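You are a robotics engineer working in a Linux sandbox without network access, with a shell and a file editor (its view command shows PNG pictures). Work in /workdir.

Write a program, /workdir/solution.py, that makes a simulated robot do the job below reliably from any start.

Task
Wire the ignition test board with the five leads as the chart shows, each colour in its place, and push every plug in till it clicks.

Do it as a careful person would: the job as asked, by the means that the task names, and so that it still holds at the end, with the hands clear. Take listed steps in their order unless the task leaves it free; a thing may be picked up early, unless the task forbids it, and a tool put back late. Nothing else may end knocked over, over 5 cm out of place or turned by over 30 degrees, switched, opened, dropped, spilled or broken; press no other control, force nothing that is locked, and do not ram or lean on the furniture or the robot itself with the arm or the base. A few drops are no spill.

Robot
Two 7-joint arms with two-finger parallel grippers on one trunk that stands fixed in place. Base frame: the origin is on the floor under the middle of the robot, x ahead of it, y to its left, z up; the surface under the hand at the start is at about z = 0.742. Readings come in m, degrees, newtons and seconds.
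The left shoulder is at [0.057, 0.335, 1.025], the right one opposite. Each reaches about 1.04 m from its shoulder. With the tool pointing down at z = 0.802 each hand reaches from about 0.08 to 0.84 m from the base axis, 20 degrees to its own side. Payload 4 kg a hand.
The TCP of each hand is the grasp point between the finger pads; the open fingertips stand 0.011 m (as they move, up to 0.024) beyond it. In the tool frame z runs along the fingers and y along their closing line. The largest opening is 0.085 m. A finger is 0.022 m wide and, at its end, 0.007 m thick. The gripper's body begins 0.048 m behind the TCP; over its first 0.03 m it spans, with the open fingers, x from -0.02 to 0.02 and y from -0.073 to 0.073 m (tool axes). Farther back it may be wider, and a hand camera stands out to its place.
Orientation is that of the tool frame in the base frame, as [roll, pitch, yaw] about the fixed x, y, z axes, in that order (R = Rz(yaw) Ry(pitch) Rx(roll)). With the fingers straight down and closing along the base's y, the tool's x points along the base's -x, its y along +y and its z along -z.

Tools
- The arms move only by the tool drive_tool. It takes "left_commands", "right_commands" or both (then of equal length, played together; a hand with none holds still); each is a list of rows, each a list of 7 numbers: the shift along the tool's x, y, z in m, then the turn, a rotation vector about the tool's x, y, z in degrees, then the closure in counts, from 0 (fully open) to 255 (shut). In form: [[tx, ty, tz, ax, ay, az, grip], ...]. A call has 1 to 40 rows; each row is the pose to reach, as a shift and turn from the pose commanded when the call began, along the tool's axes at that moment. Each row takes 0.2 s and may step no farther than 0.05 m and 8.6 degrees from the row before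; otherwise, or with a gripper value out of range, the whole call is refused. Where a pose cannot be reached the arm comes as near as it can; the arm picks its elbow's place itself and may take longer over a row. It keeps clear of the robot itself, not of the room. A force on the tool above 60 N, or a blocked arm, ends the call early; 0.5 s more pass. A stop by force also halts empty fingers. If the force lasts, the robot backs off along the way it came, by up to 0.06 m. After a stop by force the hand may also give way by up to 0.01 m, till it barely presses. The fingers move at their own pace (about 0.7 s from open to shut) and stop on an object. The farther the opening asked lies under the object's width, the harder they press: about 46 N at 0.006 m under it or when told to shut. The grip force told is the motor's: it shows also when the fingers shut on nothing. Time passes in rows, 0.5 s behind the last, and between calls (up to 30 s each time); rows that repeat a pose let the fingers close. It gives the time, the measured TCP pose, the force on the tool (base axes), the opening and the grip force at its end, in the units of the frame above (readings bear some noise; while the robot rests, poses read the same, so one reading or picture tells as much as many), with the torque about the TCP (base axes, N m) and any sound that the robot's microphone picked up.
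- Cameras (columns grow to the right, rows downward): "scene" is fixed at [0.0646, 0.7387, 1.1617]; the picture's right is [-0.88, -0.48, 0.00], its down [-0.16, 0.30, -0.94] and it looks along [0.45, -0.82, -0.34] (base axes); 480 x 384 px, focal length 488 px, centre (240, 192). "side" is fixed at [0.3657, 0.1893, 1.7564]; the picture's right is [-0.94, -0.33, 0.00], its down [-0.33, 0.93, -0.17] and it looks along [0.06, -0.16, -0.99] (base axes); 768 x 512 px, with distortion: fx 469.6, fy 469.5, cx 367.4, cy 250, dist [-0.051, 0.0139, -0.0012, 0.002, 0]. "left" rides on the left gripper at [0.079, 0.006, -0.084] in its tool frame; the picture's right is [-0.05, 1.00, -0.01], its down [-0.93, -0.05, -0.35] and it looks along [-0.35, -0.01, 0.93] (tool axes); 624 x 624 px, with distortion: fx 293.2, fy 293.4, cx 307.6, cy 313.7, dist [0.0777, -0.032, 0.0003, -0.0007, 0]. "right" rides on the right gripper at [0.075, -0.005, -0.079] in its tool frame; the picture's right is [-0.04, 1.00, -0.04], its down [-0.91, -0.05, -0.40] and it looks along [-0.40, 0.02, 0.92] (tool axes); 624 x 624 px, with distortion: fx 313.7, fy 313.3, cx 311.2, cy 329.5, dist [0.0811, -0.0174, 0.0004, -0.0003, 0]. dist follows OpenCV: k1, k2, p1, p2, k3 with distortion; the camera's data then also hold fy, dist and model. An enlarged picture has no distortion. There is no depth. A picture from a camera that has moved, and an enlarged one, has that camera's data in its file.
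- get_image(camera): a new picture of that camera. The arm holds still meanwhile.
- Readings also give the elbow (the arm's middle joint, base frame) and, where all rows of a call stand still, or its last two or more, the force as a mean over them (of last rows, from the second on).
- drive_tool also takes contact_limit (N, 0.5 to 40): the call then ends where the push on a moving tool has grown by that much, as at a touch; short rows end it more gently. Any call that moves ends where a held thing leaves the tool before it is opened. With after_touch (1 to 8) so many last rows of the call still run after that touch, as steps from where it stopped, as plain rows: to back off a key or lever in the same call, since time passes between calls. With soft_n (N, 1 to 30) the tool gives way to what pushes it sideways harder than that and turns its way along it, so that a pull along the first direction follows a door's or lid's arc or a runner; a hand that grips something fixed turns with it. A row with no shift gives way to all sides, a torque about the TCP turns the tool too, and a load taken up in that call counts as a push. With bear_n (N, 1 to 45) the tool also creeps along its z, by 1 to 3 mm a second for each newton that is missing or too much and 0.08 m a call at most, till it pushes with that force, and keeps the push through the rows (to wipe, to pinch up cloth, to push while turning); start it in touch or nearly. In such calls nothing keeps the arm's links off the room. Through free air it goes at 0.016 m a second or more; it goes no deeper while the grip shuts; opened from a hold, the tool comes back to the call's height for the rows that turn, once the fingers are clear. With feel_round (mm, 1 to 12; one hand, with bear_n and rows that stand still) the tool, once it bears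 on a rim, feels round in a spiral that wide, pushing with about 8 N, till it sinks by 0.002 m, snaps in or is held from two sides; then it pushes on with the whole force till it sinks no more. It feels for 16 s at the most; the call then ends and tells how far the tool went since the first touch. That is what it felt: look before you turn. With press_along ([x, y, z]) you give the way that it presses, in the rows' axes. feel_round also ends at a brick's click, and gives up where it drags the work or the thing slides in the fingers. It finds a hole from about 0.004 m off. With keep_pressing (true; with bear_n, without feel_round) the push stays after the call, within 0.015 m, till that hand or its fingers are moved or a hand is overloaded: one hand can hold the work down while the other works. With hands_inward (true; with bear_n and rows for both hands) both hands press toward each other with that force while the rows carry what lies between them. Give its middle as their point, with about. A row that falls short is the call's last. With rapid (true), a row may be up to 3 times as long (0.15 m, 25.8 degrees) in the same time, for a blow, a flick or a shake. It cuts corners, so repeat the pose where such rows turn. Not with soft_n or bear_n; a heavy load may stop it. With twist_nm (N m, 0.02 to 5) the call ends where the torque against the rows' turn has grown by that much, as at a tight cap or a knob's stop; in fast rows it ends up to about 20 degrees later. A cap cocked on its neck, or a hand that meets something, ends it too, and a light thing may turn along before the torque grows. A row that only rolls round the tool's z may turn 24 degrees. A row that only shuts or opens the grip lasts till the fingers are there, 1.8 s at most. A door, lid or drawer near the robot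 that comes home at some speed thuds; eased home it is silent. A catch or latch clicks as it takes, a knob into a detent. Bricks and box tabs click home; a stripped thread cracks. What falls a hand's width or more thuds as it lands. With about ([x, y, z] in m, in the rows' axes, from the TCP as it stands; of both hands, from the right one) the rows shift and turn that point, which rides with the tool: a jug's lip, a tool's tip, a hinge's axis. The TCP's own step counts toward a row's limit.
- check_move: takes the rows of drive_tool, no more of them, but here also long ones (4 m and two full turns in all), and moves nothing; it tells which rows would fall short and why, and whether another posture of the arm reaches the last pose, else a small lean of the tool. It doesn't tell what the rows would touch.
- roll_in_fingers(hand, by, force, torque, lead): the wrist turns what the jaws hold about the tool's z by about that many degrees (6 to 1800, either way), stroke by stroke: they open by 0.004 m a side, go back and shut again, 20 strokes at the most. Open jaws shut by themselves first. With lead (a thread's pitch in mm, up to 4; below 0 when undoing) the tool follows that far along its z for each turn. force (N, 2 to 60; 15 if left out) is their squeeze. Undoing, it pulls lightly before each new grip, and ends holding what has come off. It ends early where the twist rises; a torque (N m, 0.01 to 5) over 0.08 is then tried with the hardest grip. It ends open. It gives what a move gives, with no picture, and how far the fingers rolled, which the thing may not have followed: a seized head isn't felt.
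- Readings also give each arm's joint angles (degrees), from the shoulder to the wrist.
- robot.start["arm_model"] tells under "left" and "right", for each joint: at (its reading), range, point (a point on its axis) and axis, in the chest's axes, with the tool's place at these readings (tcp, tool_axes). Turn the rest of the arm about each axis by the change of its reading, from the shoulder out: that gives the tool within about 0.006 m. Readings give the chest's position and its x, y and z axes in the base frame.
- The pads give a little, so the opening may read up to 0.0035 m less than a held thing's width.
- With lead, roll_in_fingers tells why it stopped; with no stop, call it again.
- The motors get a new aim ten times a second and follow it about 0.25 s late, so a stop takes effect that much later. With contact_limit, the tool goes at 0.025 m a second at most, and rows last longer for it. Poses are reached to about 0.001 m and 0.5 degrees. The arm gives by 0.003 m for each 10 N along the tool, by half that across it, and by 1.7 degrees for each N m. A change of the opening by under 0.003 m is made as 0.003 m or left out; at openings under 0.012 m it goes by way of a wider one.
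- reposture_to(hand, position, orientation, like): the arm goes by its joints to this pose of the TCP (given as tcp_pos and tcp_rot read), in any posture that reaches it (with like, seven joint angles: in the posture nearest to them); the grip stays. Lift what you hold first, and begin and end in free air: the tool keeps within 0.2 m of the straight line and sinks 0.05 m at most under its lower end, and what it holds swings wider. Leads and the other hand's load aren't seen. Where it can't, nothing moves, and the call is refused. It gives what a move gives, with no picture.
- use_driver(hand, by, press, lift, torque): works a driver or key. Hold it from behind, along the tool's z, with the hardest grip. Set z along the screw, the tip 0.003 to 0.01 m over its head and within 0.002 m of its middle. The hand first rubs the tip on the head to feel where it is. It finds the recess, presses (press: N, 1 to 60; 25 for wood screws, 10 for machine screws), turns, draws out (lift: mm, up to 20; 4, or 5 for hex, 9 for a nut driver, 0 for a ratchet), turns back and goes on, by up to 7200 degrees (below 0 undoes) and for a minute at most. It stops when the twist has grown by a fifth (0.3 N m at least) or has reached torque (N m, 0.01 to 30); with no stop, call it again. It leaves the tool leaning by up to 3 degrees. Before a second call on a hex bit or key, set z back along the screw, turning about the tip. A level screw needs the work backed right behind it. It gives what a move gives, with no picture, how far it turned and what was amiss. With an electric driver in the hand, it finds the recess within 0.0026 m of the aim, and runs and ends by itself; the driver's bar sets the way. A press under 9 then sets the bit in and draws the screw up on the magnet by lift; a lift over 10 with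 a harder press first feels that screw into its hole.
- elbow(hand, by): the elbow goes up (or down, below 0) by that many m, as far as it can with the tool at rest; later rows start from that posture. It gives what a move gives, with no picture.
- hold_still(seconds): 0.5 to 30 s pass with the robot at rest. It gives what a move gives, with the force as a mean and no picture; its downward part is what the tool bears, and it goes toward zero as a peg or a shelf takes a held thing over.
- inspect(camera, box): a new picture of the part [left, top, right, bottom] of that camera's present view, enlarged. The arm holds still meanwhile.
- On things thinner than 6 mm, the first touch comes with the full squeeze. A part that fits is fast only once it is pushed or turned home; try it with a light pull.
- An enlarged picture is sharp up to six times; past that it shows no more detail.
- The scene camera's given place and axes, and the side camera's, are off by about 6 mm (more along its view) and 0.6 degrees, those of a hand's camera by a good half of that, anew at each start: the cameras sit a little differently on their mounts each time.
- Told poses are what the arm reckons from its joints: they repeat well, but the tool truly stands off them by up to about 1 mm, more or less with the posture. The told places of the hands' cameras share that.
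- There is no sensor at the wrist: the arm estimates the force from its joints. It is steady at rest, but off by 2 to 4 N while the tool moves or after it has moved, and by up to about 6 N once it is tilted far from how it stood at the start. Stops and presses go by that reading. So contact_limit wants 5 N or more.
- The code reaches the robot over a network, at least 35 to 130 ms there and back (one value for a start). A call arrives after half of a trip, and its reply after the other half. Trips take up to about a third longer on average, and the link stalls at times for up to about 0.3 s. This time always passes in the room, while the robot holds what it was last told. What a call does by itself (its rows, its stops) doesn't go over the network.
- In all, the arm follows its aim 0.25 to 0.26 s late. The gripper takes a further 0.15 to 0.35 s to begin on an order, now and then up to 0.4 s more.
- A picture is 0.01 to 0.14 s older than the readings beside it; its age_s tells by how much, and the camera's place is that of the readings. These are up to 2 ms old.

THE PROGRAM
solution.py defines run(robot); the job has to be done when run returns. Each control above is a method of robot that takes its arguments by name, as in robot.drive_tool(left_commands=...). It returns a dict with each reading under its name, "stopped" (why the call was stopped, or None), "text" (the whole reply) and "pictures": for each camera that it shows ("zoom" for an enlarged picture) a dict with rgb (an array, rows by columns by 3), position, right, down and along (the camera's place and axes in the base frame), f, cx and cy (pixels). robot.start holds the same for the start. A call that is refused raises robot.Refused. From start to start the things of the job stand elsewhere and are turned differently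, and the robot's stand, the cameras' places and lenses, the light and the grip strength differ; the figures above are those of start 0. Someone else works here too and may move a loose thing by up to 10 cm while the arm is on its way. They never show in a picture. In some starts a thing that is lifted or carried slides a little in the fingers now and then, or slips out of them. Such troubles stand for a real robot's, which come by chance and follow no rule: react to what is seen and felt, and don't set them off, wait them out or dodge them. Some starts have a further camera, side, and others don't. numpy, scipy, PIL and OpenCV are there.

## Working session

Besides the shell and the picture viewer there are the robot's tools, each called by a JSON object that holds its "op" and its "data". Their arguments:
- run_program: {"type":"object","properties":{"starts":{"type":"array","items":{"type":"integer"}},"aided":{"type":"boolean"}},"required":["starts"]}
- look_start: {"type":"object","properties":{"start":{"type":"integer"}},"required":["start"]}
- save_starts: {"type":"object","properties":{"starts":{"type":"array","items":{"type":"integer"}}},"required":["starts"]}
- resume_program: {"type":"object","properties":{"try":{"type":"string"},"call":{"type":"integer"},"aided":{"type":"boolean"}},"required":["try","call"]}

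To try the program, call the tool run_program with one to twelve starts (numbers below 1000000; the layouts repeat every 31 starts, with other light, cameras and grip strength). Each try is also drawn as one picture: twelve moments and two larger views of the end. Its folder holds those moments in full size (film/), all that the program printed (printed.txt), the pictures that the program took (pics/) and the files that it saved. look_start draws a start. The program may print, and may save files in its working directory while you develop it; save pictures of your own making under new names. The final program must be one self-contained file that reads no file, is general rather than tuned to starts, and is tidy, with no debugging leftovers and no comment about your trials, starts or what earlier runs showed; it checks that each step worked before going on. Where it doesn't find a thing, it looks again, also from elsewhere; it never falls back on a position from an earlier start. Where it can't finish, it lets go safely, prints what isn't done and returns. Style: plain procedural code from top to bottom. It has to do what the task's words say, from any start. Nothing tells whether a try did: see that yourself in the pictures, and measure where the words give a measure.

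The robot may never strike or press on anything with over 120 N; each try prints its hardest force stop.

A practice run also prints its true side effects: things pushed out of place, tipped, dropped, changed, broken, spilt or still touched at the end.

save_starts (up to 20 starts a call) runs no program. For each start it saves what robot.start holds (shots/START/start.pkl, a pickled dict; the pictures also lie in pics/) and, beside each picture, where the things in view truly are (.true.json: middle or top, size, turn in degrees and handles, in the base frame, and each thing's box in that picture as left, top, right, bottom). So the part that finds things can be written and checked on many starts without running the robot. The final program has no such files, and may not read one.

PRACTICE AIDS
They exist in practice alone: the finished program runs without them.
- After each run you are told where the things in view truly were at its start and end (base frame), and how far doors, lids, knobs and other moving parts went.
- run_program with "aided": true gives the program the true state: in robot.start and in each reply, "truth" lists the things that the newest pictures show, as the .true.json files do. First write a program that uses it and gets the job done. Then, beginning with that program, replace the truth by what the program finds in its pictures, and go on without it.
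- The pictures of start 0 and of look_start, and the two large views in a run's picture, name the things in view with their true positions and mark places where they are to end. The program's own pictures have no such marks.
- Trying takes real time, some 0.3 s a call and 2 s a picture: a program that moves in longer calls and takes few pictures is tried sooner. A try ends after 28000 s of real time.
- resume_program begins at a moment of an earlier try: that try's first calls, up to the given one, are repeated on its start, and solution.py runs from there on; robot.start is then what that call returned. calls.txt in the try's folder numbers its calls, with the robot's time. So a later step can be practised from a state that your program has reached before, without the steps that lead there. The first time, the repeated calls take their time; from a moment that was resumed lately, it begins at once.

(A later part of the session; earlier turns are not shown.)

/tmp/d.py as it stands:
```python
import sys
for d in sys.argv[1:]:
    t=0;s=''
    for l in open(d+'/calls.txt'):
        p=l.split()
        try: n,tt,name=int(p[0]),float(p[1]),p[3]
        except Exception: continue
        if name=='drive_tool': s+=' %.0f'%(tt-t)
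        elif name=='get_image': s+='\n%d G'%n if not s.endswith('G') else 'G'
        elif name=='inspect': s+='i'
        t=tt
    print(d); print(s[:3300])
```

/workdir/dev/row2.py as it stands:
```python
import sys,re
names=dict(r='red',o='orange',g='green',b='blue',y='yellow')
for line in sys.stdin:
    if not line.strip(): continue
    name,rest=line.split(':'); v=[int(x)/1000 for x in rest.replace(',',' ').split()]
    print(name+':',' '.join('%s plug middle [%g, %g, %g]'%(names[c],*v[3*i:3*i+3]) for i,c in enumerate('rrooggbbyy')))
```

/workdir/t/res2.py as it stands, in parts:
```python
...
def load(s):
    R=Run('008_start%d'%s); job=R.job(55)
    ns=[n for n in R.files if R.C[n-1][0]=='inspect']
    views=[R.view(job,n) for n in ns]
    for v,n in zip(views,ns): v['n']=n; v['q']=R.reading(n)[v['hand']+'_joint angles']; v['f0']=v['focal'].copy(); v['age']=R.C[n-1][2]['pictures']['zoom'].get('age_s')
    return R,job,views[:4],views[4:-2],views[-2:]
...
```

View /workdir/v/a.png

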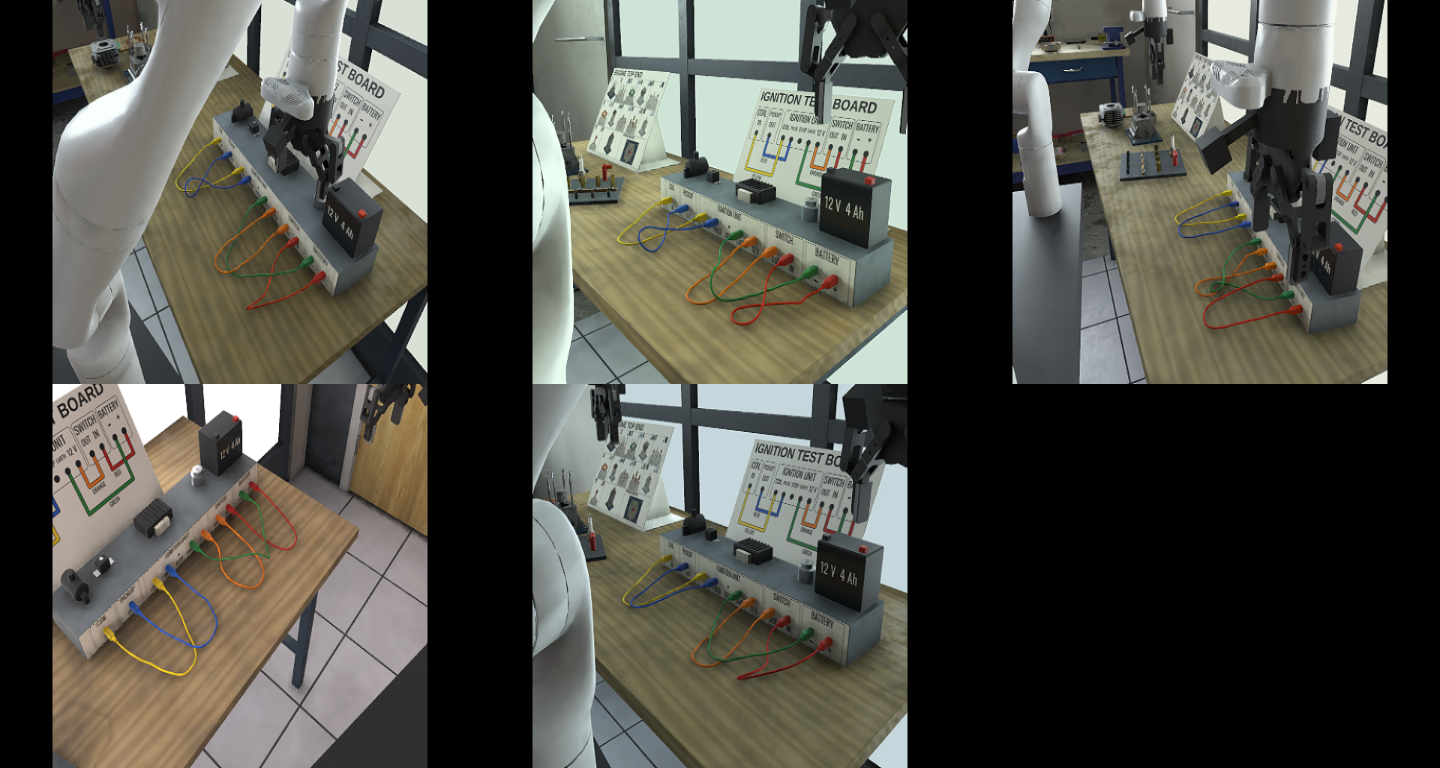

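{"op": "run_program", "data": {"starts": [1001,2002,3003,4004,5005]}}

```text
start 1001: the program ran to its end; ended at 1113 s after 623 calls; force stops 0; side effects: none; picture: runs/067_start1001/film.png
truly, at the start (base frame, m): red lead middle [0.353, -0.156, 0.738]; red plug middle [0.457, -0.131, 0.741], turned -66.0 degrees; red plug middle [0.46, -0.113, 0.741], turned -68.0 degrees; orange lead middle [0.302, -0.358, 0.737]; orange plug middle [0.424, -0.325, 0.741], turned -84.0 degrees; orange plug middle [0.402, -0.413, 0.741], turned -103.0 degrees; green lead middle [0.417, 0.053, 0.739]; green plug middle [0.517, 0.082, 0.741], turned -98.0 degrees; green plug middle [0.537, 0.029, 0.741], turned -81.0 degrees; blue lead middle [0.377, -0.221, 0.737]; blue plug middle [0.492, -0.209, 0.741], turned -97.0 degrees; blue plug middle [0.485, -0.261, 0.741], turned -97.0 degrees; yellow lead middle [0.407, 0.014, 0.737]; yellow plug middle [0.502, -0.05, 0.741], turned -127.0 degrees; yellow plug middle [0.491, -0.059, 0.741], turned -122.0 degrees; ignition test board middle [0.635, -0.23, 0.809], turned -94.0 degrees
truly, at the end (base frame, m): red lead middle [0.446, -0.41, 0.749]; red plug middle [0.554, -0.461, 0.763], turned 86.0 degrees; red plug middle [0.559, -0.373, 0.763], turned 86.0 degrees; orange lead middle [0.456, -0.312, 0.751]; orange plug middle [0.562, -0.336, 0.763], turned -94.0 degrees; orange plug middle [0.565, -0.286, 0.763], turned -94.0 degrees; green lead middle [0.461, -0.339, 0.758]; green plug middle [0.556, -0.424, 0.763], turned 86.0 degrees; green plug middle [0.567, -0.249, 0.763], turned -93.0 degrees; blue lead middle [0.476, -0.125, 0.747]; blue plug middle [0.572, -0.175, 0.763], turned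 -94.0 degrees; blue plug middle [0.578, -0.074, 0.763], turned -93.0 degrees; yellow lead middle [0.473, -0.057, 0.747]; yellow plug middle [0.582, -0.009, 0.763], turned -94.0 degrees; yellow plug middle [0.574, -0.138, 0.763], turned -94.0 degrees; dowel sleeve middle [0.434, 0.396, 0.753], turned -85.0 degrees
10 of 10 plugs are home.

start 2002: the program ran to its end; ended at 1564 s after 919 calls; force stops 0; side effects: none; picture: runs/067_start2002/film.png
truly, at the start (base frame, m): red lead middle [0.507, -0.051, 0.737]; red plug middle [0.599, 0.038, 0.74], turned -51.0 degrees; red plug middle [0.615, -0.042, 0.74], turned -58.0 degrees; orange lead middle [0.5, -0.269, 0.737]; orange plug middle [0.601, -0.197, 0.74], turned -64.0 degrees; orange plug middle [0.61, -0.322, 0.74], turned -124.0 degrees; green lead middle [0.603, 0.244, 0.738]; green plug middle [0.71, 0.294, 0.74], turned -67.0 degrees; green plug middle [0.658, 0.324, 0.74], turned -10.0 degrees; blue lead middle [0.551, -0.125, 0.737]; blue plug middle [0.646, -0.036, 0.74], turned -37.0 degrees; blue plug middle [0.664, -0.163, 0.74], turned -86.0 degrees; yellow lead middle [0.422, 0.083, 0.737]; yellow plug middle [0.534, 0.063, 0.74], turned -121.0 degrees; yellow plug middle [0.527, 0.047, 0.74], turned -97.0 degrees; long head nut middle [0.521, 0.414, 0.758], turned -82.0 degrees
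truly, at the end (base frame, m): red lead middle [0.647, -0.258, 0.748]; red plug middle [0.745, -0.19, 0.763], turned -77.0 degrees; red plug middle [0.766, -0.277, 0.763], turned -77.0 degrees; orange lead middle [0.627, -0.15, 0.746]; orange plug middle [0.737, -0.153, 0.763], turned -77.0 degrees; orange plug middle [0.725, -0.102, 0.763], turned -76.0 degrees; green lead middle [0.697, -0.168, 0.767]; green plug middle [0.757, -0.241, 0.763], turned 101.0 degrees; green plug middle [0.716, -0.065, 0.763], turned -77.0 degrees; blue lead middle [0.585, 0.047, 0.758]; blue plug middle [0.698, 0.008, 0.763], turned -77.0 degrees; blue plug middle [0.674, 0.11, 0.763], turned -44.0 degrees; yellow lead middle [0.575, 0.085, 0.757]; yellow plug middle [0.69, 0.045, 0.762], turned -163.0 degrees; yellow plug middle [0.659, 0.174, 0.763], turned -76.0 degrees; head washer middle [0.463, 0.406, 0.753], turned -82.0 degrees
10 of 10 plugs are home.

start 3003: the program ran to its end; ended at 1612 s after 931 calls; force stops 0; side effects: ig red lead a on the floor; ig red lead b on the floor; picture: runs/067_start3003/film.png
truly, at the start (base frame, m): red lead middle [0.504, 0.036, 0.736]; red plug middle [0.614, 0.026, 0.74], turned -81.0 degrees; red plug middle [0.617, 0.001, 0.74], turned -105.0 degrees; orange lead middle [0.406, -0.176, 0.736]; orange plug middle [0.476, -0.156, 0.74], turned -152.0 degrees; orange plug middle [0.531, -0.26, 0.74], turned -119.0 degrees; green lead middle [0.499, 0.319, 0.736]; green plug middle [0.567, 0.261, 0.74], turned -165.0 degrees; green plug middle [0.574, 0.209, 0.74], turned -131.0 degrees; blue lead middle [0.534, -0.069, 0.736]; blue plug middle [0.651, -0.058, 0.74], turned -82.0 degrees; blue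 plug middle [0.642, -0.119, 0.74], turned -109.0 degrees; yellow lead middle [0.462, 0.112, 0.736]; yellow plug middle [0.566, 0.164, 0.74], turned -80.0 degrees; yellow plug middle [0.586, 0.074, 0.74], turned -91.0 degrees; ignition test board middle [0.763, -0.066, 0.819], turned -102.0 degrees
truly, at the end (base frame, m): red lead middle [0.528, -0.576, 0.008]; red plug middle [0.463, -0.745, 0.0], turned -141.0 degrees; red plug middle [0.626, -0.422, 0.0], turned 97.0 degrees; orange lead middle [0.554, -0.137, 0.747]; orange plug middle [0.674, -0.118, 0.766], turned -102.0 degrees; orange plug middle [0.661, -0.176, 0.766], turned -102.0 degrees; green lead middle [0.564, -0.16, 0.755]; green plug middle [0.64, -0.276, 0.766], turned 93.0 degrees; green plug middle [0.682, -0.076, 0.766], turned -102.0 degrees; blue lead middle [0.609, 0.079, 0.761]; blue plug middle [0.724, 0.124, 0.765], turned -164.0 degrees; blue plug middle [0.7, 0.008, 0.766], turned 78.0 degrees; yellow lead middle [0.619, 0.152, 0.747]; yellow plug middle [0.74, 0.197, 0.766], turned -102.0 degrees; yellow plug middle [0.709, 0.05, 0.766], turned -102.0 degrees; dowel sleeve middle [0.608, 0.512, 0.75], turned -44.0 degrees
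Not done: the red lead is not home in socket 9 from the left.
Not done: the red lead is not home in socket 11 from the left.
8 of 10 plugs are home.

start 4004: the program ran to its end; ended at 994 s after 575 calls; force stops 0; side effects: none; picture: runs/067_start4004/film.png
truly, at the start (base frame, m): red lead middle [0.447, 0.158, 0.75]; red plug middle [0.523, 0.225, 0.754], turned -78.0 degrees; red plug middle [0.573, 0.195, 0.754], turned -55.0 degrees; orange lead middle [0.468, -0.126, 0.75]; orange plug middle [0.541, -0.017, 0.754], turned -49.0 degrees; orange plug middle [0.574, -0.095, 0.754], turned -37.0 degrees; green lead middle [0.322, 0.389, 0.75]; green plug middle [0.458, 0.418, 0.754], turned -104.0 degrees; green plug middle [0.389, 0.342, 0.754], turned -42.0 degrees; blue lead middle [0.474, 0.044, 0.75]; blue plug middle [0.596, 0.067, 0.754], turned -77.0 degrees; blue plug middle [0.571, 0.03, 0.754], turned -53.0 degrees; yellow lead middle [0.375, 0.288, 0.75]; yellow plug middle [0.47, 0.368, 0.754], turned -56.0 degrees; yellow plug middle [0.495, 0.272, 0.754], turned -102.0 degrees; dowel sleeve middle [0.429, 0.609, 0.765], turned -40.0 degrees
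truly, at the end (base frame, m): red lead middle [0.531, -0.116, 0.761]; red plug middle [0.634, -0.054, 0.779], turned -80.0 degrees; red plug middle [0.652, -0.153, 0.779], turned -80.0 degrees; orange lead middle [0.519, -0.015, 0.761]; orange plug middle [0.627, -0.013, 0.779], turned -80.0 degrees; orange plug middle [0.616, 0.044, 0.779], turned -80.0 degrees; green lead middle [0.526, -0.023, 0.763]; green plug middle [0.644, -0.111, 0.779], turned 100.0 degrees; green plug middle [0.609, 0.085, 0.779], turned -80.0 degrees; blue lead middle [0.481, 0.214, 0.773]; blue plug middle [0.595, 0.168, 0.779], turned -80.0 degrees; blue plug middle [0.574, 0.282, 0.779], turned 3.0 degrees; yellow lead middle [0.474, 0.261, 0.772]; yellow plug middle [0.587, 0.21, 0.779], turned -104.0 degrees; yellow plug middle [0.562, 0.355, 0.779], turned -80.0 degrees; dowel sleeve middle [0.429, 0.609, 0.765], turned -40.0 degrees
10 of 10 plugs are home.

start 5005: the program ran to its end; ended at 1358 s after 724 calls; force stops 0; side effects: none; picture: runs/067_start5005/film.png
truly, at the start (base frame, m): red lead middle [0.484, -0.022, 0.752]; red plug middle [0.595, -0.045, 0.756], turned -111.0 degrees; red plug middle [0.59, -0.069, 0.756], turned -110.0 degrees; orange lead middle [0.567, -0.291, 0.752]; orange plug middle [0.648, -0.215, 0.756], turned -83.0 degrees; orange plug middle [0.703, -0.316, 0.756], turned -91.0 degrees; green lead middle [0.376, 0.162, 0.751]; green plug middle [0.506, 0.139, 0.756], turned -110.0 degrees; green plug middle [0.457, 0.129, 0.756], turned -84.0 degrees; blue lead middle [0.427, -0.13, 0.752]; blue plug middle [0.554, -0.147, 0.756], turned -109.0 degrees; blue plug middle [0.509, -0.2, 0.756], turned -134.0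 degrees; yellow lead middle [0.558, 0.035, 0.752]; yellow plug middle [0.642, 0.123, 0.756], turned -30.0 degrees; yellow plug middle [0.656, 0.063, 0.756], turned -29.0 degrees
truly, at the end (base frame, m): red lead middle [0.569, -0.175, 0.768]; red plug middle [0.68, -0.224, 0.78], turned 91.0 degrees; red plug middle [0.678, -0.127, 0.78], turned 91.0 degrees; orange lead middle [0.572, -0.079, 0.763]; orange plug middle [0.677, -0.086, 0.78], turned -89.0 degrees; orange plug middle [0.676, -0.03, 0.78], turned -89.0 degrees; green lead middle [0.572, -0.09, 0.763]; green plug middle [0.675, 0.01, 0.78], turned -89.0 degrees; green plug middle [0.678, -0.183, 0.78], turned -89.0 degrees; blue lead middle [0.564, 0.131, 0.762]; blue plug middle [0.671, 0.204, 0.78], turned -89.0 degrees; blue plug middle [0.673, 0.092, 0.78], turned -89.0 degrees; yellow lead middle [0.575, 0.208, 0.762]; yellow plug middle [0.672, 0.133, 0.78], turned -89.0 degrees; yellow plug middle [0.67, 0.276, 0.78], turned -88.0 degrees; dowel sleeve middle [0.454, 0.478, 0.766], turned -77.0 degrees
10 of 10 plugs are home.
```

View /workdir/runs/067_start3003/film.png

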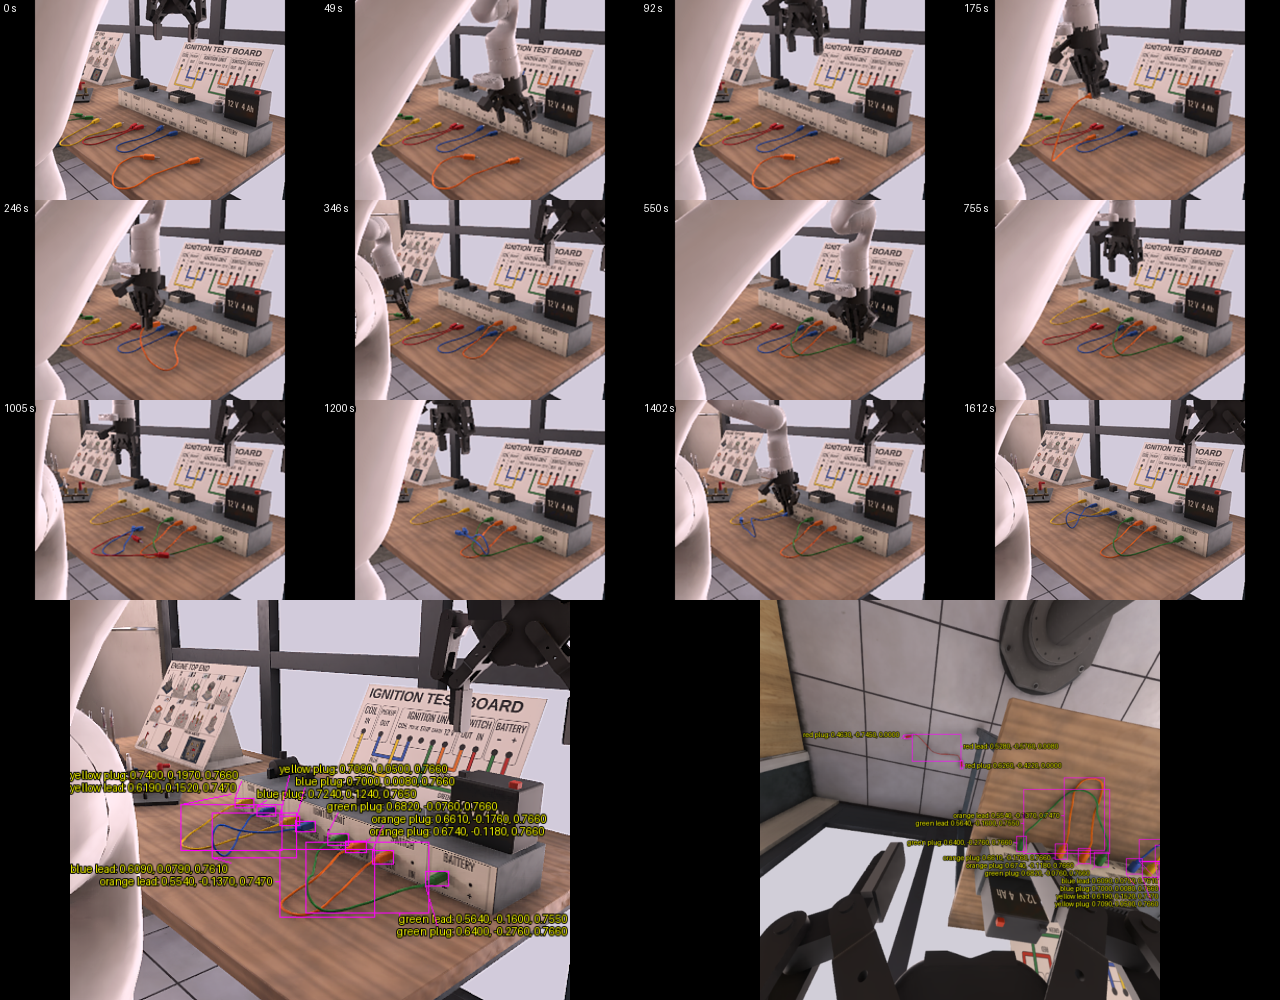

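```bash
cd /workdir && cp solution.py dev/solution_v13_final_9of10.py; python3 /tmp/d.py runs/067_start3003 | head -18 | cut -c1-200; python3 dev/row2.py <<'E' | python3 dev/row.py
1001: 554 -461 763, 559 -373 763, 562 -336 763, 565 -286 763, 556 -424 763, 567 -249 763, 572 -175 763, 578 -74 763, 582 -9 763, 574 -138 763
2002: 745 -190 763, 766 -277 763, 737 -153 763, 725 -102 763, 757 -241 763, 716 -65 763, 698 8 763, 674 110 763, 690 45 762, 659 174 763
4004: 634 -54 779, 652 -153 779, 627 -13 779, 616 44 779, 644 -111 779, 609 85 779, 595 168 779, 574 282 779, 587 210 779, 562 355 779
5005: 680 -224 780, 678 -127 780, 677 -86 780, 676 -30 780, 675 10 780, 678 -183 780, 671 204 780, 673 92 780, 672 133 780, 670 276 780
E
```

```text
runs/067_start3003

1 GGiiii 1 3iii 2i 2i 2i 4 3i 1i 1i 3i 3 2
39 GG 2 4 4 1 4 4 4 1 2 4
57 GGii 3 2i 3i 2i 2i 2 2 1 1 1 2 20 30 7i 2i 2i 1i 1 1 1 1 2 1 1 1 1 1 1 1 1 1 2 2
107 GGii 3 2i 3i 2i 2 2 2 1 13 3 1 1 2 2 2 3
136 GGii 3 2i 2i 2i 2i 2 2 1 2 10i 3i 2i 1i 1 1 1 1 2 1 1 1 1 1 1 1 2 1 2 3
183 GGii 2 2i 2i 2i 2i 2 1 1 2 1 2 20 30 13i 3i 2i 1i 1 1 1 1 2 1 1 1 1 1 1 1 1 2 1 3 2
234 GGii 3 2i 2i 2i 2i 2 1 1 2 2 2 16i 3 2 1 1 2 1 2 3
270 GGii 2 2i 3i 2i 2i 2 2 1 1 1 2 2 4i 3i 2i 1i 1 1 1 1 2 1 1 1 1 1 1 1 2 1 2 3
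320 GGii 3 2i 2i 2i 2i 2 1 2 2 2 20 29 2i 2i 2i 1i 1 1 2 1 1 1 1 1 1 1 2 1 2 2
367 GGii 2 2i 2i 2i 3i 2 1 1 2 1 2 6i 2i 2i 1i 1 1 1 1 2 1 1 1 1 1 1 2 1 2 2
415 GGii 3 2i 2i 2i 2 3
432 GGii 2 3i 2i 2i 3 3i 2i 2i 2 3 1 1 2 1 18 30 1 2 2 1 2 1 3 3
473 GGii 3 2i 2i 2i 2 3
490 GGii 3 2i 2i 1i 4 2i 3i 2i 3 2 2 1 16 27 3 1 1 2 2 2 3
528 GGii 3 2i 2i 2i 2 3
545 GGii 2 2i 2i 2i 2 2
1001 order True size 0.924 in mm [-0.1 -0.  -0.1  0.3 -0.1  0.2  0.3 -0.4 -0.2  0.1] max other 0.4
2002 order True size 0.947 in mm [-0.1 -0.2  0.3 -0.4  0.3  0.5  0.4 -0.3 -0.4  0. ] max other 0.8
4004 order True size 1.052 in mm [ 0.5 -0.4 -0.2  0.4 -0.3 -0.6  0.3 -0.  -0.1  0.4] max other 0.4
5005 order True size 1.020 in mm [ 0.4 -0.1 -0.5 -0.3  0.1  0.3  0.2  0.3 -0.8  0.4] max other 0.6
```

```bash
cd /workdir && python3 /tmp/d.py runs/067_start3003 | sed -n 17,24p | cut -c1-200; grep get_image runs/067_start3003/calls.txt | awk '$2>950 && $2<1260' | tr '\n' ';'; ls runs/067_start3003/pics | grep "right.png" | tr '\n' ' '; sed -n '/^def rate_spots/,/^def hover/p' src/50_grip.py | head -60
```

```text
528 GGii 3 2i 2i 2i 2 3
545 GGii 2 2i 2i 2i 2 2
562 GGii 3 3i 2i 2i 2 2
579 GGii 3 1i 2i 2i 2i 2i 2i 3 2 2 1 19 26 2 2 1 1 2 2 3
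615 GGii 2 3i 2i 2i 2 2
632 GGii 2 3i 2i 2i 2 3
649 GGii 2 2
657 GGii 2 2i 2i 2i 4 3i 2i 2i 4 2 2 1 1 1 1 20 27 2 1 1 2 2 2 3
528 966.8 s get_image;529 967.0 s get_image;545 994.4 s get_image;546 994.6 s get_image;562 1031.8 s get_image;563 1031.9 s get_image;579 1061.4 s get_image;580 1061.6 s get_image;615 1149.5 s get_image;616 1149.7 s get_image;632 1171.8 s get_image;633 1172.0 s get_image;649 1194.4 s get_image;650 1194.6 s get_image;657 1204.9 s get_image;658 1205.1 s get_image;000_right.png 002_right.png 047_right.png 070_right.png 129_right.png 162_right.png 212_right.png 268_right.png 307_right.png 359_right.png 409_right.png 459_right.png 476_right.png 520_right.png 537_right.png 577_right.png 594_right.png 612_right.png 630_right.png 667_right.png 684_right.png 701_right.png 710_right.png 752_right.png 760_right.png 812_right.png 861_right.png 869_right.png 877_right.png 885_right.png 893_right.png 901_right.png 909_right.png 917_right.png 925_right.png 933_right.png 942_right.png 950_right.png 958_right.png 966_right.png 974_right.png 982_right.png def rate_spots(job, wish, hands, ignored):
    """Points of the table before the board, and how crowded, far from the wished one or out of reach each is."""
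    grid = table_grid(job["board"], (-0.28, -0.34), (-0.04, 0.40), 0.002)
    seen = np.array([labels_at(view, grid + 0.002 * UP) for view in job["scene"]["views"]])
    seen[seen == ignored] = TABLE
    bare = cv2.morphologyEx((seen == TABLE).any(0).astype(np.uint8), cv2.MORPH_CLOSE, disc(3)) > (seen >= 0).any(0)
    room = ndimage.distance_transform_edt(np.pad(bare, 1))[21:-21, 21:-21].ravel() * 0.002
    spots = grid[20:-20, 20:-20].reshape(-1, 3)
    cost = np.linalg.norm(spots - wish, axis=1) - np.interp(room, [0, 0.025, 0.04], [0, 0.25, 0.32])
    for hand in hands:
        away = np.linalg.norm((spots - job["shoulder"][hand])[:, :2], axis=1)
        cost += 20 * np.abs(away - np.clip(away, 0.32, 0.68))
    return spots, cost


def free_spot(job, wish, hands, other_end=None, ignored=TABLE):
    """A roomy point of the table, near the wished one and in reach of the hands and the lead."""
    spots, cost = rate_spots(job, wish, hands, ignored)
    if other_end is not None:
        cost += 10 * np.maximum(np.linalg.norm(spots - other_end, axis=1) - 0.25, 0)
    return spots[cost.argmin()]


def hover(job, hand, grip):
```

```bash
cd /workdir && sed -n '/^def let_go/,/^def lay_out/p' src/50_grip.py; sed -n '369,430p' src/50_grip.py
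```

```text
def let_go(job, hand, opening=0.022, then=0.055):
    """Open the fingers a little and draw them back along their length, opening on so that nothing stays wedged."""
    set_opening(job, hand, max(opening, job["reading"][hand + "_width"] + 0.004))
    point, axes = job["aim"][hand]
    if then > opening:
        drive(job, hand, [(point - 0.01 * axes[:, 2], axes)], 0.005)
        set_opening(job, hand, then)
    drive(job, hand, [within_reach(job, hand, (point - 0.06 * axes[:, 2], axes))], 0.015)


def body_width(job, roll):
    return 2 * BODY_RADIUS * job["board"][4] * np.abs(heading(roll)).sum()


def holds_body(job, hand):
    return body_width(job, 0) - 0.0016 < job["reading"][hand + "_width"] < body_width(job, 45) + 0.001


def held_roll(job, hand):
    """How far a plug's body is rolled between the fingers: 0 is held by two faces, 45 by two edges."""
    return min((0, 15, 25, 45), key=lambda roll: abs(body_width(job, roll) - 0.0004 - job["reading"][hand + "_width"]))


def fit_held(job, view, held, slide=0.0, turn=0.0, with_pin=True):
    """Fit the plug in the fingers, beginning from where it was, slid and turned so much."""
    tcp, axes = view["tool"]
    middle, rolled = held["middle"] + [slide, 0, 0], [0, 0, held["twist"] * held_roll(job, view["hand"])]
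    turned = axes @ Rotation.from_euler("y", turn, degrees=True).as_matrix() @ held["axes"]
    angles = Rotation.from_matrix(turned).as_euler("ZYX", degrees=True) * [1, -1, 1] + rolled

    def doubts(pose):
        return np.r_[((pose[:3] - tcp) @ axes - middle) / [0.002, 0.001, 0.001],
                     turn_between(turned, frame(*pose[3:] - rolled)) / [0.3, 4, 0.3]]

    plug = {"colour": held["colour"], "pose": np.r_[tcp + axes @ middle, angles]}
    plug = fit_plug(job, [view], plug, doubts, (0.003, 0.0015, 0.001, 0.0005), with_pin)
    pin = from_plug(plug["pose"], [(BODY_HALF + PIN_LENGTH) * job["board"][4], 0, 0])
    return dict(held, middle=(plug["pose"][:3] - tcp) @ axes, pin=(pin - tcp) @ axes,
                axes=axes.T @ frame(*plug["pose"][3:] - rolled), support=plug["support"])


def held_plug(job, hand, held):
    """Measure how the plug sits in the fingers: its middle, pin's end and axes in the tool frame."""
    if not holds_body(job, hand):
        return None
    tcp, axes = pose_of(job, hand)
    view = label_colours(job, look_at(job, hand, tcp + axes @ held["middle"], 0.032))
    best = {"support": 0.0}
    for slide, turn in ((0, 0), (0.004, 0), (-0.004, 0), (0, 14), (0, -14), (0.008, 0), (0, 28), (0, -28)):
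        best = max(fit_held(job, view, held, slide, turn), best, key=lambda fit: fit["support"])
        if best["support"] > 0.7:
            break
    log('held', best['middle'] * 1000, 'lean', lean_of(best), 'was', held['middle'] * 1000, lean_of(held), 'support', best['support'])  #DEV
    return best if best["support"] > 0.5 else None


def lean_of(held):
    """The hand's tilt that makes the held plug level."""
    return np.degrees(np.arctan2(held["axes"][2, 0], -held["axes"][0, 0]))


def laying_tilt(held):
    return np.clip(lean_of(held), -10, 25)


def pick_up(job, hand, plug, grip):
    """Grip a plug's body and lift it: how it sits in the fingers, or None with the hand empty."""
    if not hover(job, hand, grip):
        return None
    view = label_colours(job, look_at(job, hand, plug["pose"][:3], 0.045))
    seen = fit_plug(job, [view], plug, lambda pose: (pose - plug["pose"]) / [0.001, 0.001, 0.0001, 2, 0.3, 0.3])
    shift = (seen["pose"][:3] - plug["pose"][:3]) @ grip["axes"]
    log('again', shift * 1000, seen['pose'][3] - plug['pose'][3], seen['support'])  #DEV
    if seen["support"] < 0.3 or np.linalg.norm(shift) > 0.004:
        return None
    width = close_on(job, hand, dict(grip, tip=grip["tip"] + shift[1] * grip["axes"][:, 1]))
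    log('width', width)  #DEV
    roll = (plug["pose"][5] + 45) % 90 - 45
    allowed = 0.003 if setbacks(job, plug, "missed") else 0.0016
    if (width is None or not holds_body(job, hand)
            or all(abs(width - body_width(job, r)) > allowed for r in (0, roll, 45))):
        let_go(job, hand, grip["opening"])
        return None
    tcp, axes = pose_of(job, hand)
    middle = (plug["pose"][:3] + job["tip_offset"][hand] * UP - tcp) @ axes * [1, 0, 1]
    held = {"colour": plug["colour"], "middle": middle, "axes": axes.T @ frame(grip["yaw"], plug["pose"][4]),
            "twist": 1 if roll > 0 else -1}
    held["pin"] = middle + (BODY_HALF + PIN_LENGTH) * job["board"][4] * held["axes"][:, 0]

    # A pin that lies under a cord is first drawn straight back.
    along, left, up = in_plug(plug["pose"] * [1, 1, 1, 1, 1, 0], job["scene"]["beads"][:, :3]).T
    covered = ((along > 0.016) & (along < 0.032) & (np.abs(left) < 0.005) & (up > 0)).sum() > 2
    point = job["aim"][hand][0]
    if covered:
        point = point - 0.022 * heading(grip["yaw"])
        drive(job, hand, [(point, grip["axes"])], 0.003, contact_limit=8)
    drive(job, hand, [(point - 0.025 * grip["axes"][:, 2], grip["axes"])], 0.005, contact_limit=10)
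    return held


def carry(job, hand, goal, other_end, slack=0.28, lowest=0.07):
    """Take a lead's end to a pose, high enough for its cord to clear the others. False if it pulls."""
    board = job["board"]
    begin, begin_axes = job["aim"][hand]
    for top in (min(0.03 + 1.3 * np.linalg.norm((goal[0] - begin)[:2]), 0.22), 0):
        way = []
        for part in np.linspace(0, 1, 6):
            local = to_board(board, begin + part * (goal[0] - begin))
            local[0] = min(local[0], -0.10)
            apart = 0.2 if other_end is None else np.linalg.norm((from_board(board, local) - other_end)[:2])
            local[2] = FINGERTIP + max(min(np.sqrt(max(slack ** 2 - apart ** 2, 0)), top), lowest)
            way.append(within_reach(job, hand, (from_board(board, local), axes_between(begin_axes, goal[1], part))))
        if can_follow(job, hand, way + [goal]):
            break
    return move(job, hand, way + [goal], 0.02, contact_limit=8)


def hanging_pose(job, hand, foot, height, trail):
    """The pose from which a lead, trailing the fingers so far, hangs down on a point of the table."""
    yaw = np.clip(yaw_of(foot - job["shoulder"][hand]), -50, 50)
    return unfolded(job, hand, foot + trail * heading(yaw) + height * UP, tool_axes(yaw, 45))


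def lift_out(job, hand, height, trail):
    """Draw the held lead up, out from under the others, till it hangs free. False if it catches."""
    point, axes = job["aim"][hand]
    into, left, _ = to_board(job["board"], point)
    top = hanging_pose(job, hand, from_board(job["board"], [np.clip(into, -0.15, -0.09), left, 0]), height, trail)
    low = point + 0.1 * UP
    way = [within_reach(job, hand, (low + part * (top[0] - low), axes_between(axes, top[1], part)))
           for part in np.linspace(0, 1, 5)]
    return move(job, hand, way, 0.02, contact_limit=9)


def lay_out(job, hand, colour, goal, socket, ahead=0.0, turn=0):
    axes = tool_axes(wrap(yaw + turn), tilt)
    above = within_reach(job, hand, (spot - 0.4 * ahead * heading(yaw) + (FINGERTIP + 0.04 + ahead) * UP, axes))
    down = spot - ahead * heading(yaw) + (FINGERTIP + 0.006) * UP
    log('lay', to_board(board, spot), yaw)  #DEV
    if not carry(job, hand, above, other_end, 0.28 - ahead, 0.04 + ahead):
        point, axes = job["aim"][hand]
        into, left, _ = to_board(board, point)
        down = from_board(board, [np.clip(into, -0.28, -0.09), left, FINGERTIP + 0.008])
    drive(job, hand, [within_reach(job, hand, (down, axes))], 0.008, contact_limit=7)
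    let_go(job, hand)


def spread_out(job, hand, colour, socket, ahead=0.0, turn=0, tilt=0.0):
    """Lay a whole lead anew, on top of the others, and let go."""
    wish = from_board(job["board"], [-0.12, SOCKETS[socket] + 0.15 * SIDES[hand], 0])
    spot = free_spot(job, wish, [hand], None, colour) - min(ahead, 0.06) * heading(job["board"][3])
    axes = tool_axes(job["board"][3], tilt)
    if lay_out(job, hand, colour, (spot + (FINGERTIP + 0.04) * UP, axes), socket, ahead, turn):
        drive(job, hand, [(spot + (FINGERTIP + 0.006) * UP, axes)], 0.008, contact_limit=7)
        let_go(job, hand)
    else:
        lay_down(job, hand, job["aim"][hand][0], [hand], None, ahead, turn, tilt)


def choose_cord_grip(job, plug, from_far_end):
    """A grip on a plug's cord that is still the best once its place has been seen from near."""
    seen_at = [] if from_far_end else [plug["pose"][:3] - 0.015 * heading(plug["pose"][3])]
    while True:
        grips = [plan_cord_grip(job, hand, plug, from_far_end) for hand in SIDES]
        grip = min(filter(None, grips), default=None, key=lambda grip: grip["cost"])
        if grip is None or len(seen_at) > 3 or any(np.linalg.norm(grip["tip"] - at) < 0.045 for at in seen_at):
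            return grip
        close_look(job, grip["hand"], grip["tip"])
        seen_at.append(grip["tip"])


def draw_clear(job, plug, socket, other_end, from_far_end=False):
    """Lift a lead by its cord, near a plug, and lay it so that a plug can be gripped."""
    grip = choose_cord_grip(job, plug, from_far_end)
    log('cord grip', grip and {a: b for a, b in grip.items() if a != 'axes'})  #DEV
    if grip is None:
        return
    hand = grip["hand"]
    note_setback(job, dict(plug, pose=grip["tip"]), "cord")
    rest(job, OTHER[hand])
    if not hover(job, hand, grip):
        return
    width = close_on(job, hand, grip)
    log('cord width', width)  #DEV
    if width is None or width > 0.0145:
        let_go(job, hand, grip["opening"])
    elif other_end is None:
        spread_out(job, hand, plug["colour"], socket, grip["ahead"], grip["turn"])
    else:
        lay_down(job, hand, grip["tip"], {hand, pusher_for(job, socket)}, other_end, grip["ahead"], grip["turn"])
```

```bash
cd /workdir && cat > /tmp/e.py <<'E'
import cv2,numpy as np,json,sys
d='runs/067_start3003/pics/'
def top(name):
    c=json.load(open(d+name+'.json')); im=cv2.imread(d+name+'.png')
    X,Y=np.meshgrid(np.arange(0.80,0.30,-0.0014),np.arange(0.22,-0.55,-0.0014),indexing='ij')
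    P=np.dstack([X,Y,np.full_like(X,0.737)])-c['position']
    q=P@np.array([c['right'],c['down'],c['along']]).T
    x,y=q[...,0]/q[...,2],q[...,1]/q[...,2]; r=x*x+y*y; k=c.get('dist',[0]*5); s=1+k[0]*r+k[1]*r*r
    o=cv2.remap(im,(c['cx']+c['f']*x*s).astype('f'),(c['cy']+c.get('fy',c['f'])*y*s).astype('f'),cv2.INTER_CUBIC)
    cv2.putText(o,name,(5,20),0,.6,(255,255,255),2); return o
ims=[top('%03d_right'%n) for n in (476,520,577,630,667,701)]
cv2.imwrite('v/a.png',np.vstack([np.hstack(ims[:3]),np.hstack(ims[3:])]))
E
python3 /tmp/e.py
```

```text
(no output)
```

View /workdir/v/a.png

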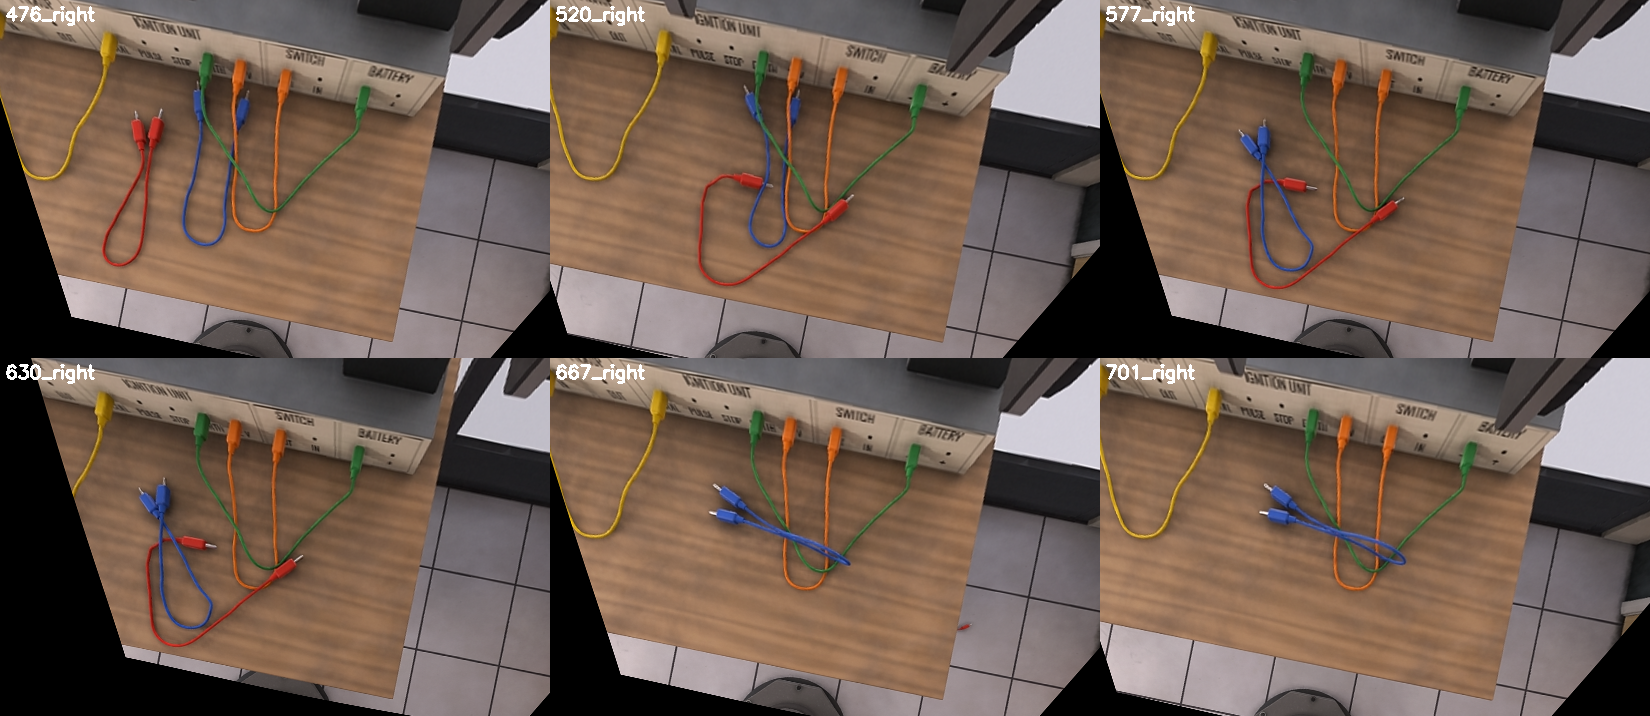

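```bash
cd /workdir && sed -n '/^def overview/,/^def /p' src/40_leads.py; sed -n '/^def label_colours/,/^def table_grid/p' src/40_leads.py | head -70; sed -n '/^def as_view/,/^def look_at/p' src/20_camera.py; ls runs/067_start3003/pics | grep png | awk -F_ '$1>=628 && $1<=667' | tr '\n' ' '
```

```text
def overview(job, shift=(0, 0)):
    """Both cameras look down on the table before the board."""
    board = job["board"]
    for hand in sorted(SIDES, key=lambda hand: job["aim"][hand][0][2]):
        job["grip"][hand] = 0
        point = from_board(board, [shift[0] - 0.17, shift[1] + 0.025 + 0.17 * SIDES[hand], 0.29])
        travel(job, hand, within_reach(job, hand, (point, tool_axes(board[3], 6))))
    views = [label_colours(job, look(job, hand)) for hand in SIDES]
    low, high = (-0.44, -0.50), (0.05, 0.56)
    scene = job["scene"] = {"views": views, "beads": lead_beads(job, views, low, high, 0.0015)}
    scene["plugs"] = [plug for plug in spot_plugs(job, views, range(len(COLOURS)), low, high)
                      if is_lead(job, views, plug)]
    for plug in scene["plugs"]:
        plug["score"] += 4 * min(trace_cord(scene["beads"], plug)[1][-1], 0.1) - 0.3 * runs_on(views, plug)


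def close_look(job, hand, point):
def label_colours(job, view):
    """Sort the pixels into the leads' colours; the warm ones are told from the wood beside them."""
    board = job["board"]
    rgb = view["smooth"] = cv2.GaussianBlur(view["rgb"].astype(np.float32), (0, 0), 0.8)
    hue, saturation, value = np.moveaxis(cv2.cvtColor(rgb, cv2.COLOR_RGB2HSV), -1, 0)
    view["hue"], view["chroma"] = hue, saturation * value
    tcp, axes = view["tool"]
    reach = np.interp(view["opening"], [0.03, 0.085], [FINGERTIP, 0.012]) + 0.002
    tips = [[PAD_HALF, side * (view["opening"] / 2 + PAD_THICK), reach] for side in (-1, 1)]
    view["finger_row"] = project(view, tcp + tips @ axes.T)[:, 1].min()

    rows, columns = np.mgrid[4:rgb.shape[0]:8, 4:rgb.shape[1]:8].reshape(2, -1)
    spots = to_board(board, on_plane(view, np.c_[columns, rows], board[:3], UP))
    wood = ((rows < view["finger_row"]) & (np.abs(spots[:, 0] + 0.17) < 0.16) & (np.abs(spots[:, 1]) < 0.42)
            & (np.abs(wrap(hue[rows, columns] - 45)) < 55) & (saturation[rows, columns] > 0.1))
    if wood.sum() > 150:
        job["wood"] = np.median(rgb[rows[wood], columns[wood]], axis=0)
    wood = job["wood"]
    cord = 2 * CORD_RADIUS * view["focal"][0] / (1.3 * (view["position"][2] - board[2]))

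    # Against the wood as white, a thin cord keeps its hue however much it is blurred into the table.
    angle, vivid, top = np.moveaxis(cv2.cvtColor((rgb / wood).astype(np.float32), cv2.COLOR_RGB2HSV), -1, 0)
    angle, bright, near = wrap(angle), value / wood.max(), disc(min(cord + 2, 9))
    strong = (vivid > 0.25) & ((vivid * top > 0.5 * cv2.dilate(vivid * top, near))
                               | (vivid > 0.8 * cv2.dilate(vivid, near)))
    thin = cv2.morphologyEx(vivid, cv2.MORPH_TOPHAT, disc(min(3 * cord + 2, 15))) > 0.3
    counts = ndimage.gaussian_filter1d(np.histogram(angle[strong], 60, (0, 60))[0] * 1.0, 3)
    low, high = 8 + counts[8:20].argmin(), 38 + counts[38:48].argmin()
    red = (angle > -35) & (angle < low) & ((wrap(hue) < 14) | (rgb[..., 1] < 0.8 * wood[1]))
    yellow = (angle >= high) & (angle < 95) & (hue > 36)
    masks = [red & (bright > 0.45),
             ~red & ~yellow & (angle > 0) & (angle < high + 10) & (bright > 1.0),
             yellow & (bright > 1.0),
             (np.abs(wrap(angle - 153)) < 35) & (saturation > 0.25) & (bright > 0.35),
             (np.abs(wrap(angle - 230)) < 15) & (hue > 190) & (bright > 0.45)
             & (saturation > np.where(thin, 0.15, 0.43))]
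    unlike = np.linalg.norm(tint(rgb) - tint(wood), axis=-1)
    labels = np.where((unlike < 0.25) & (bright > 0.4), TABLE, ELSE).astype(np.int8)
    for colour, mask in enumerate(masks):
        mask = cv2.morphologyEx((mask & strong).astype(np.uint8), cv2.MORPH_OPEN, disc(min(cord / 3, 5)))
        labels[mask > 0] = colour
    view["labels"] = labels
    return view


def labels_at(view, points):
    pixels = project(view, points)
    return np.where(pixels[..., 1] < view["finger_row"], pick_pixels(view["labels"], pixels, UNSEEN), UNSEEN)


def table_grid(board, low, high, cell):
def as_view(job, hand, picture):
    left, _, right = np.linalg.svd(np.array([picture["right"], picture["down"], picture["along"]]))
    view = {"hand": hand, "rgb": np.asarray(picture["rgb"]),
            "told": (np.array(picture["position"], float), left @ right),
            "focal": np.array([picture["f"], picture.get("fy", picture["f"])]),
            "centre": np.array([picture["cx"], picture["cy"]]) - 0.5,
            "dist": np.array(picture.get("dist", np.zeros(5)), float)}
    place_camera(view, job["correction"][hand])
    view["tool"] = pose_of(job, hand)
    view["opening"] = job["reading"][hand + "_width"]
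    return view


def project(view, points):
    local = (np.asarray(points) - view["position"]) @ view["axes"].T
    depth = np.maximum(local[..., 2], 1e-4)
    x, y = local[..., 0] / depth, local[..., 1] / depth
    k1, k2, p1, p2 = view["dist"][:4]
    r2 = np.minimum(x * x + y * y, 2.5)
    grow = 1 + k1 * r2 + k2 * r2 * r2
    bent = np.stack([x * grow + 2 * p1 * x * y + p2 * (r2 + 2 * x * x),
                     y * grow + 2 * p2 * x * y + p1 * (r2 + 2 * y * y)], -1)
    return bent * view["focal"] + view["centre"]


def on_plane(view, pixels, point, normal):
    """Where the pixels' rays meet a plane."""
    flat = (np.reshape(pixels, (-1, 1, 2)) - view["centre"]) / view["focal"]
    if len(flat):
        flat = cv2.undistortPoints(flat, np.eye(3), view["dist"])
    rays = np.c_[flat.reshape(-1, 2), np.ones(len(flat))] @ view["axes"]
    return view["position"] + rays * ((point - view["position"]) @ normal / (rays @ normal))[:, None]


def pixels_per_metre(view, point):
    return view["focal"][0] / max((point - view["position"]) @ view["axes"][2], 0.02)


def look_at(job, hand, point, radius):
629_left.png 630_right.png 631_zoom.png 632_zoom.png 637_zoom.png 639_zoom.png 641_zoom.png 644_zoom.png 646_zoom.png 648_zoom.png 666_left.png 667_right.png 
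```

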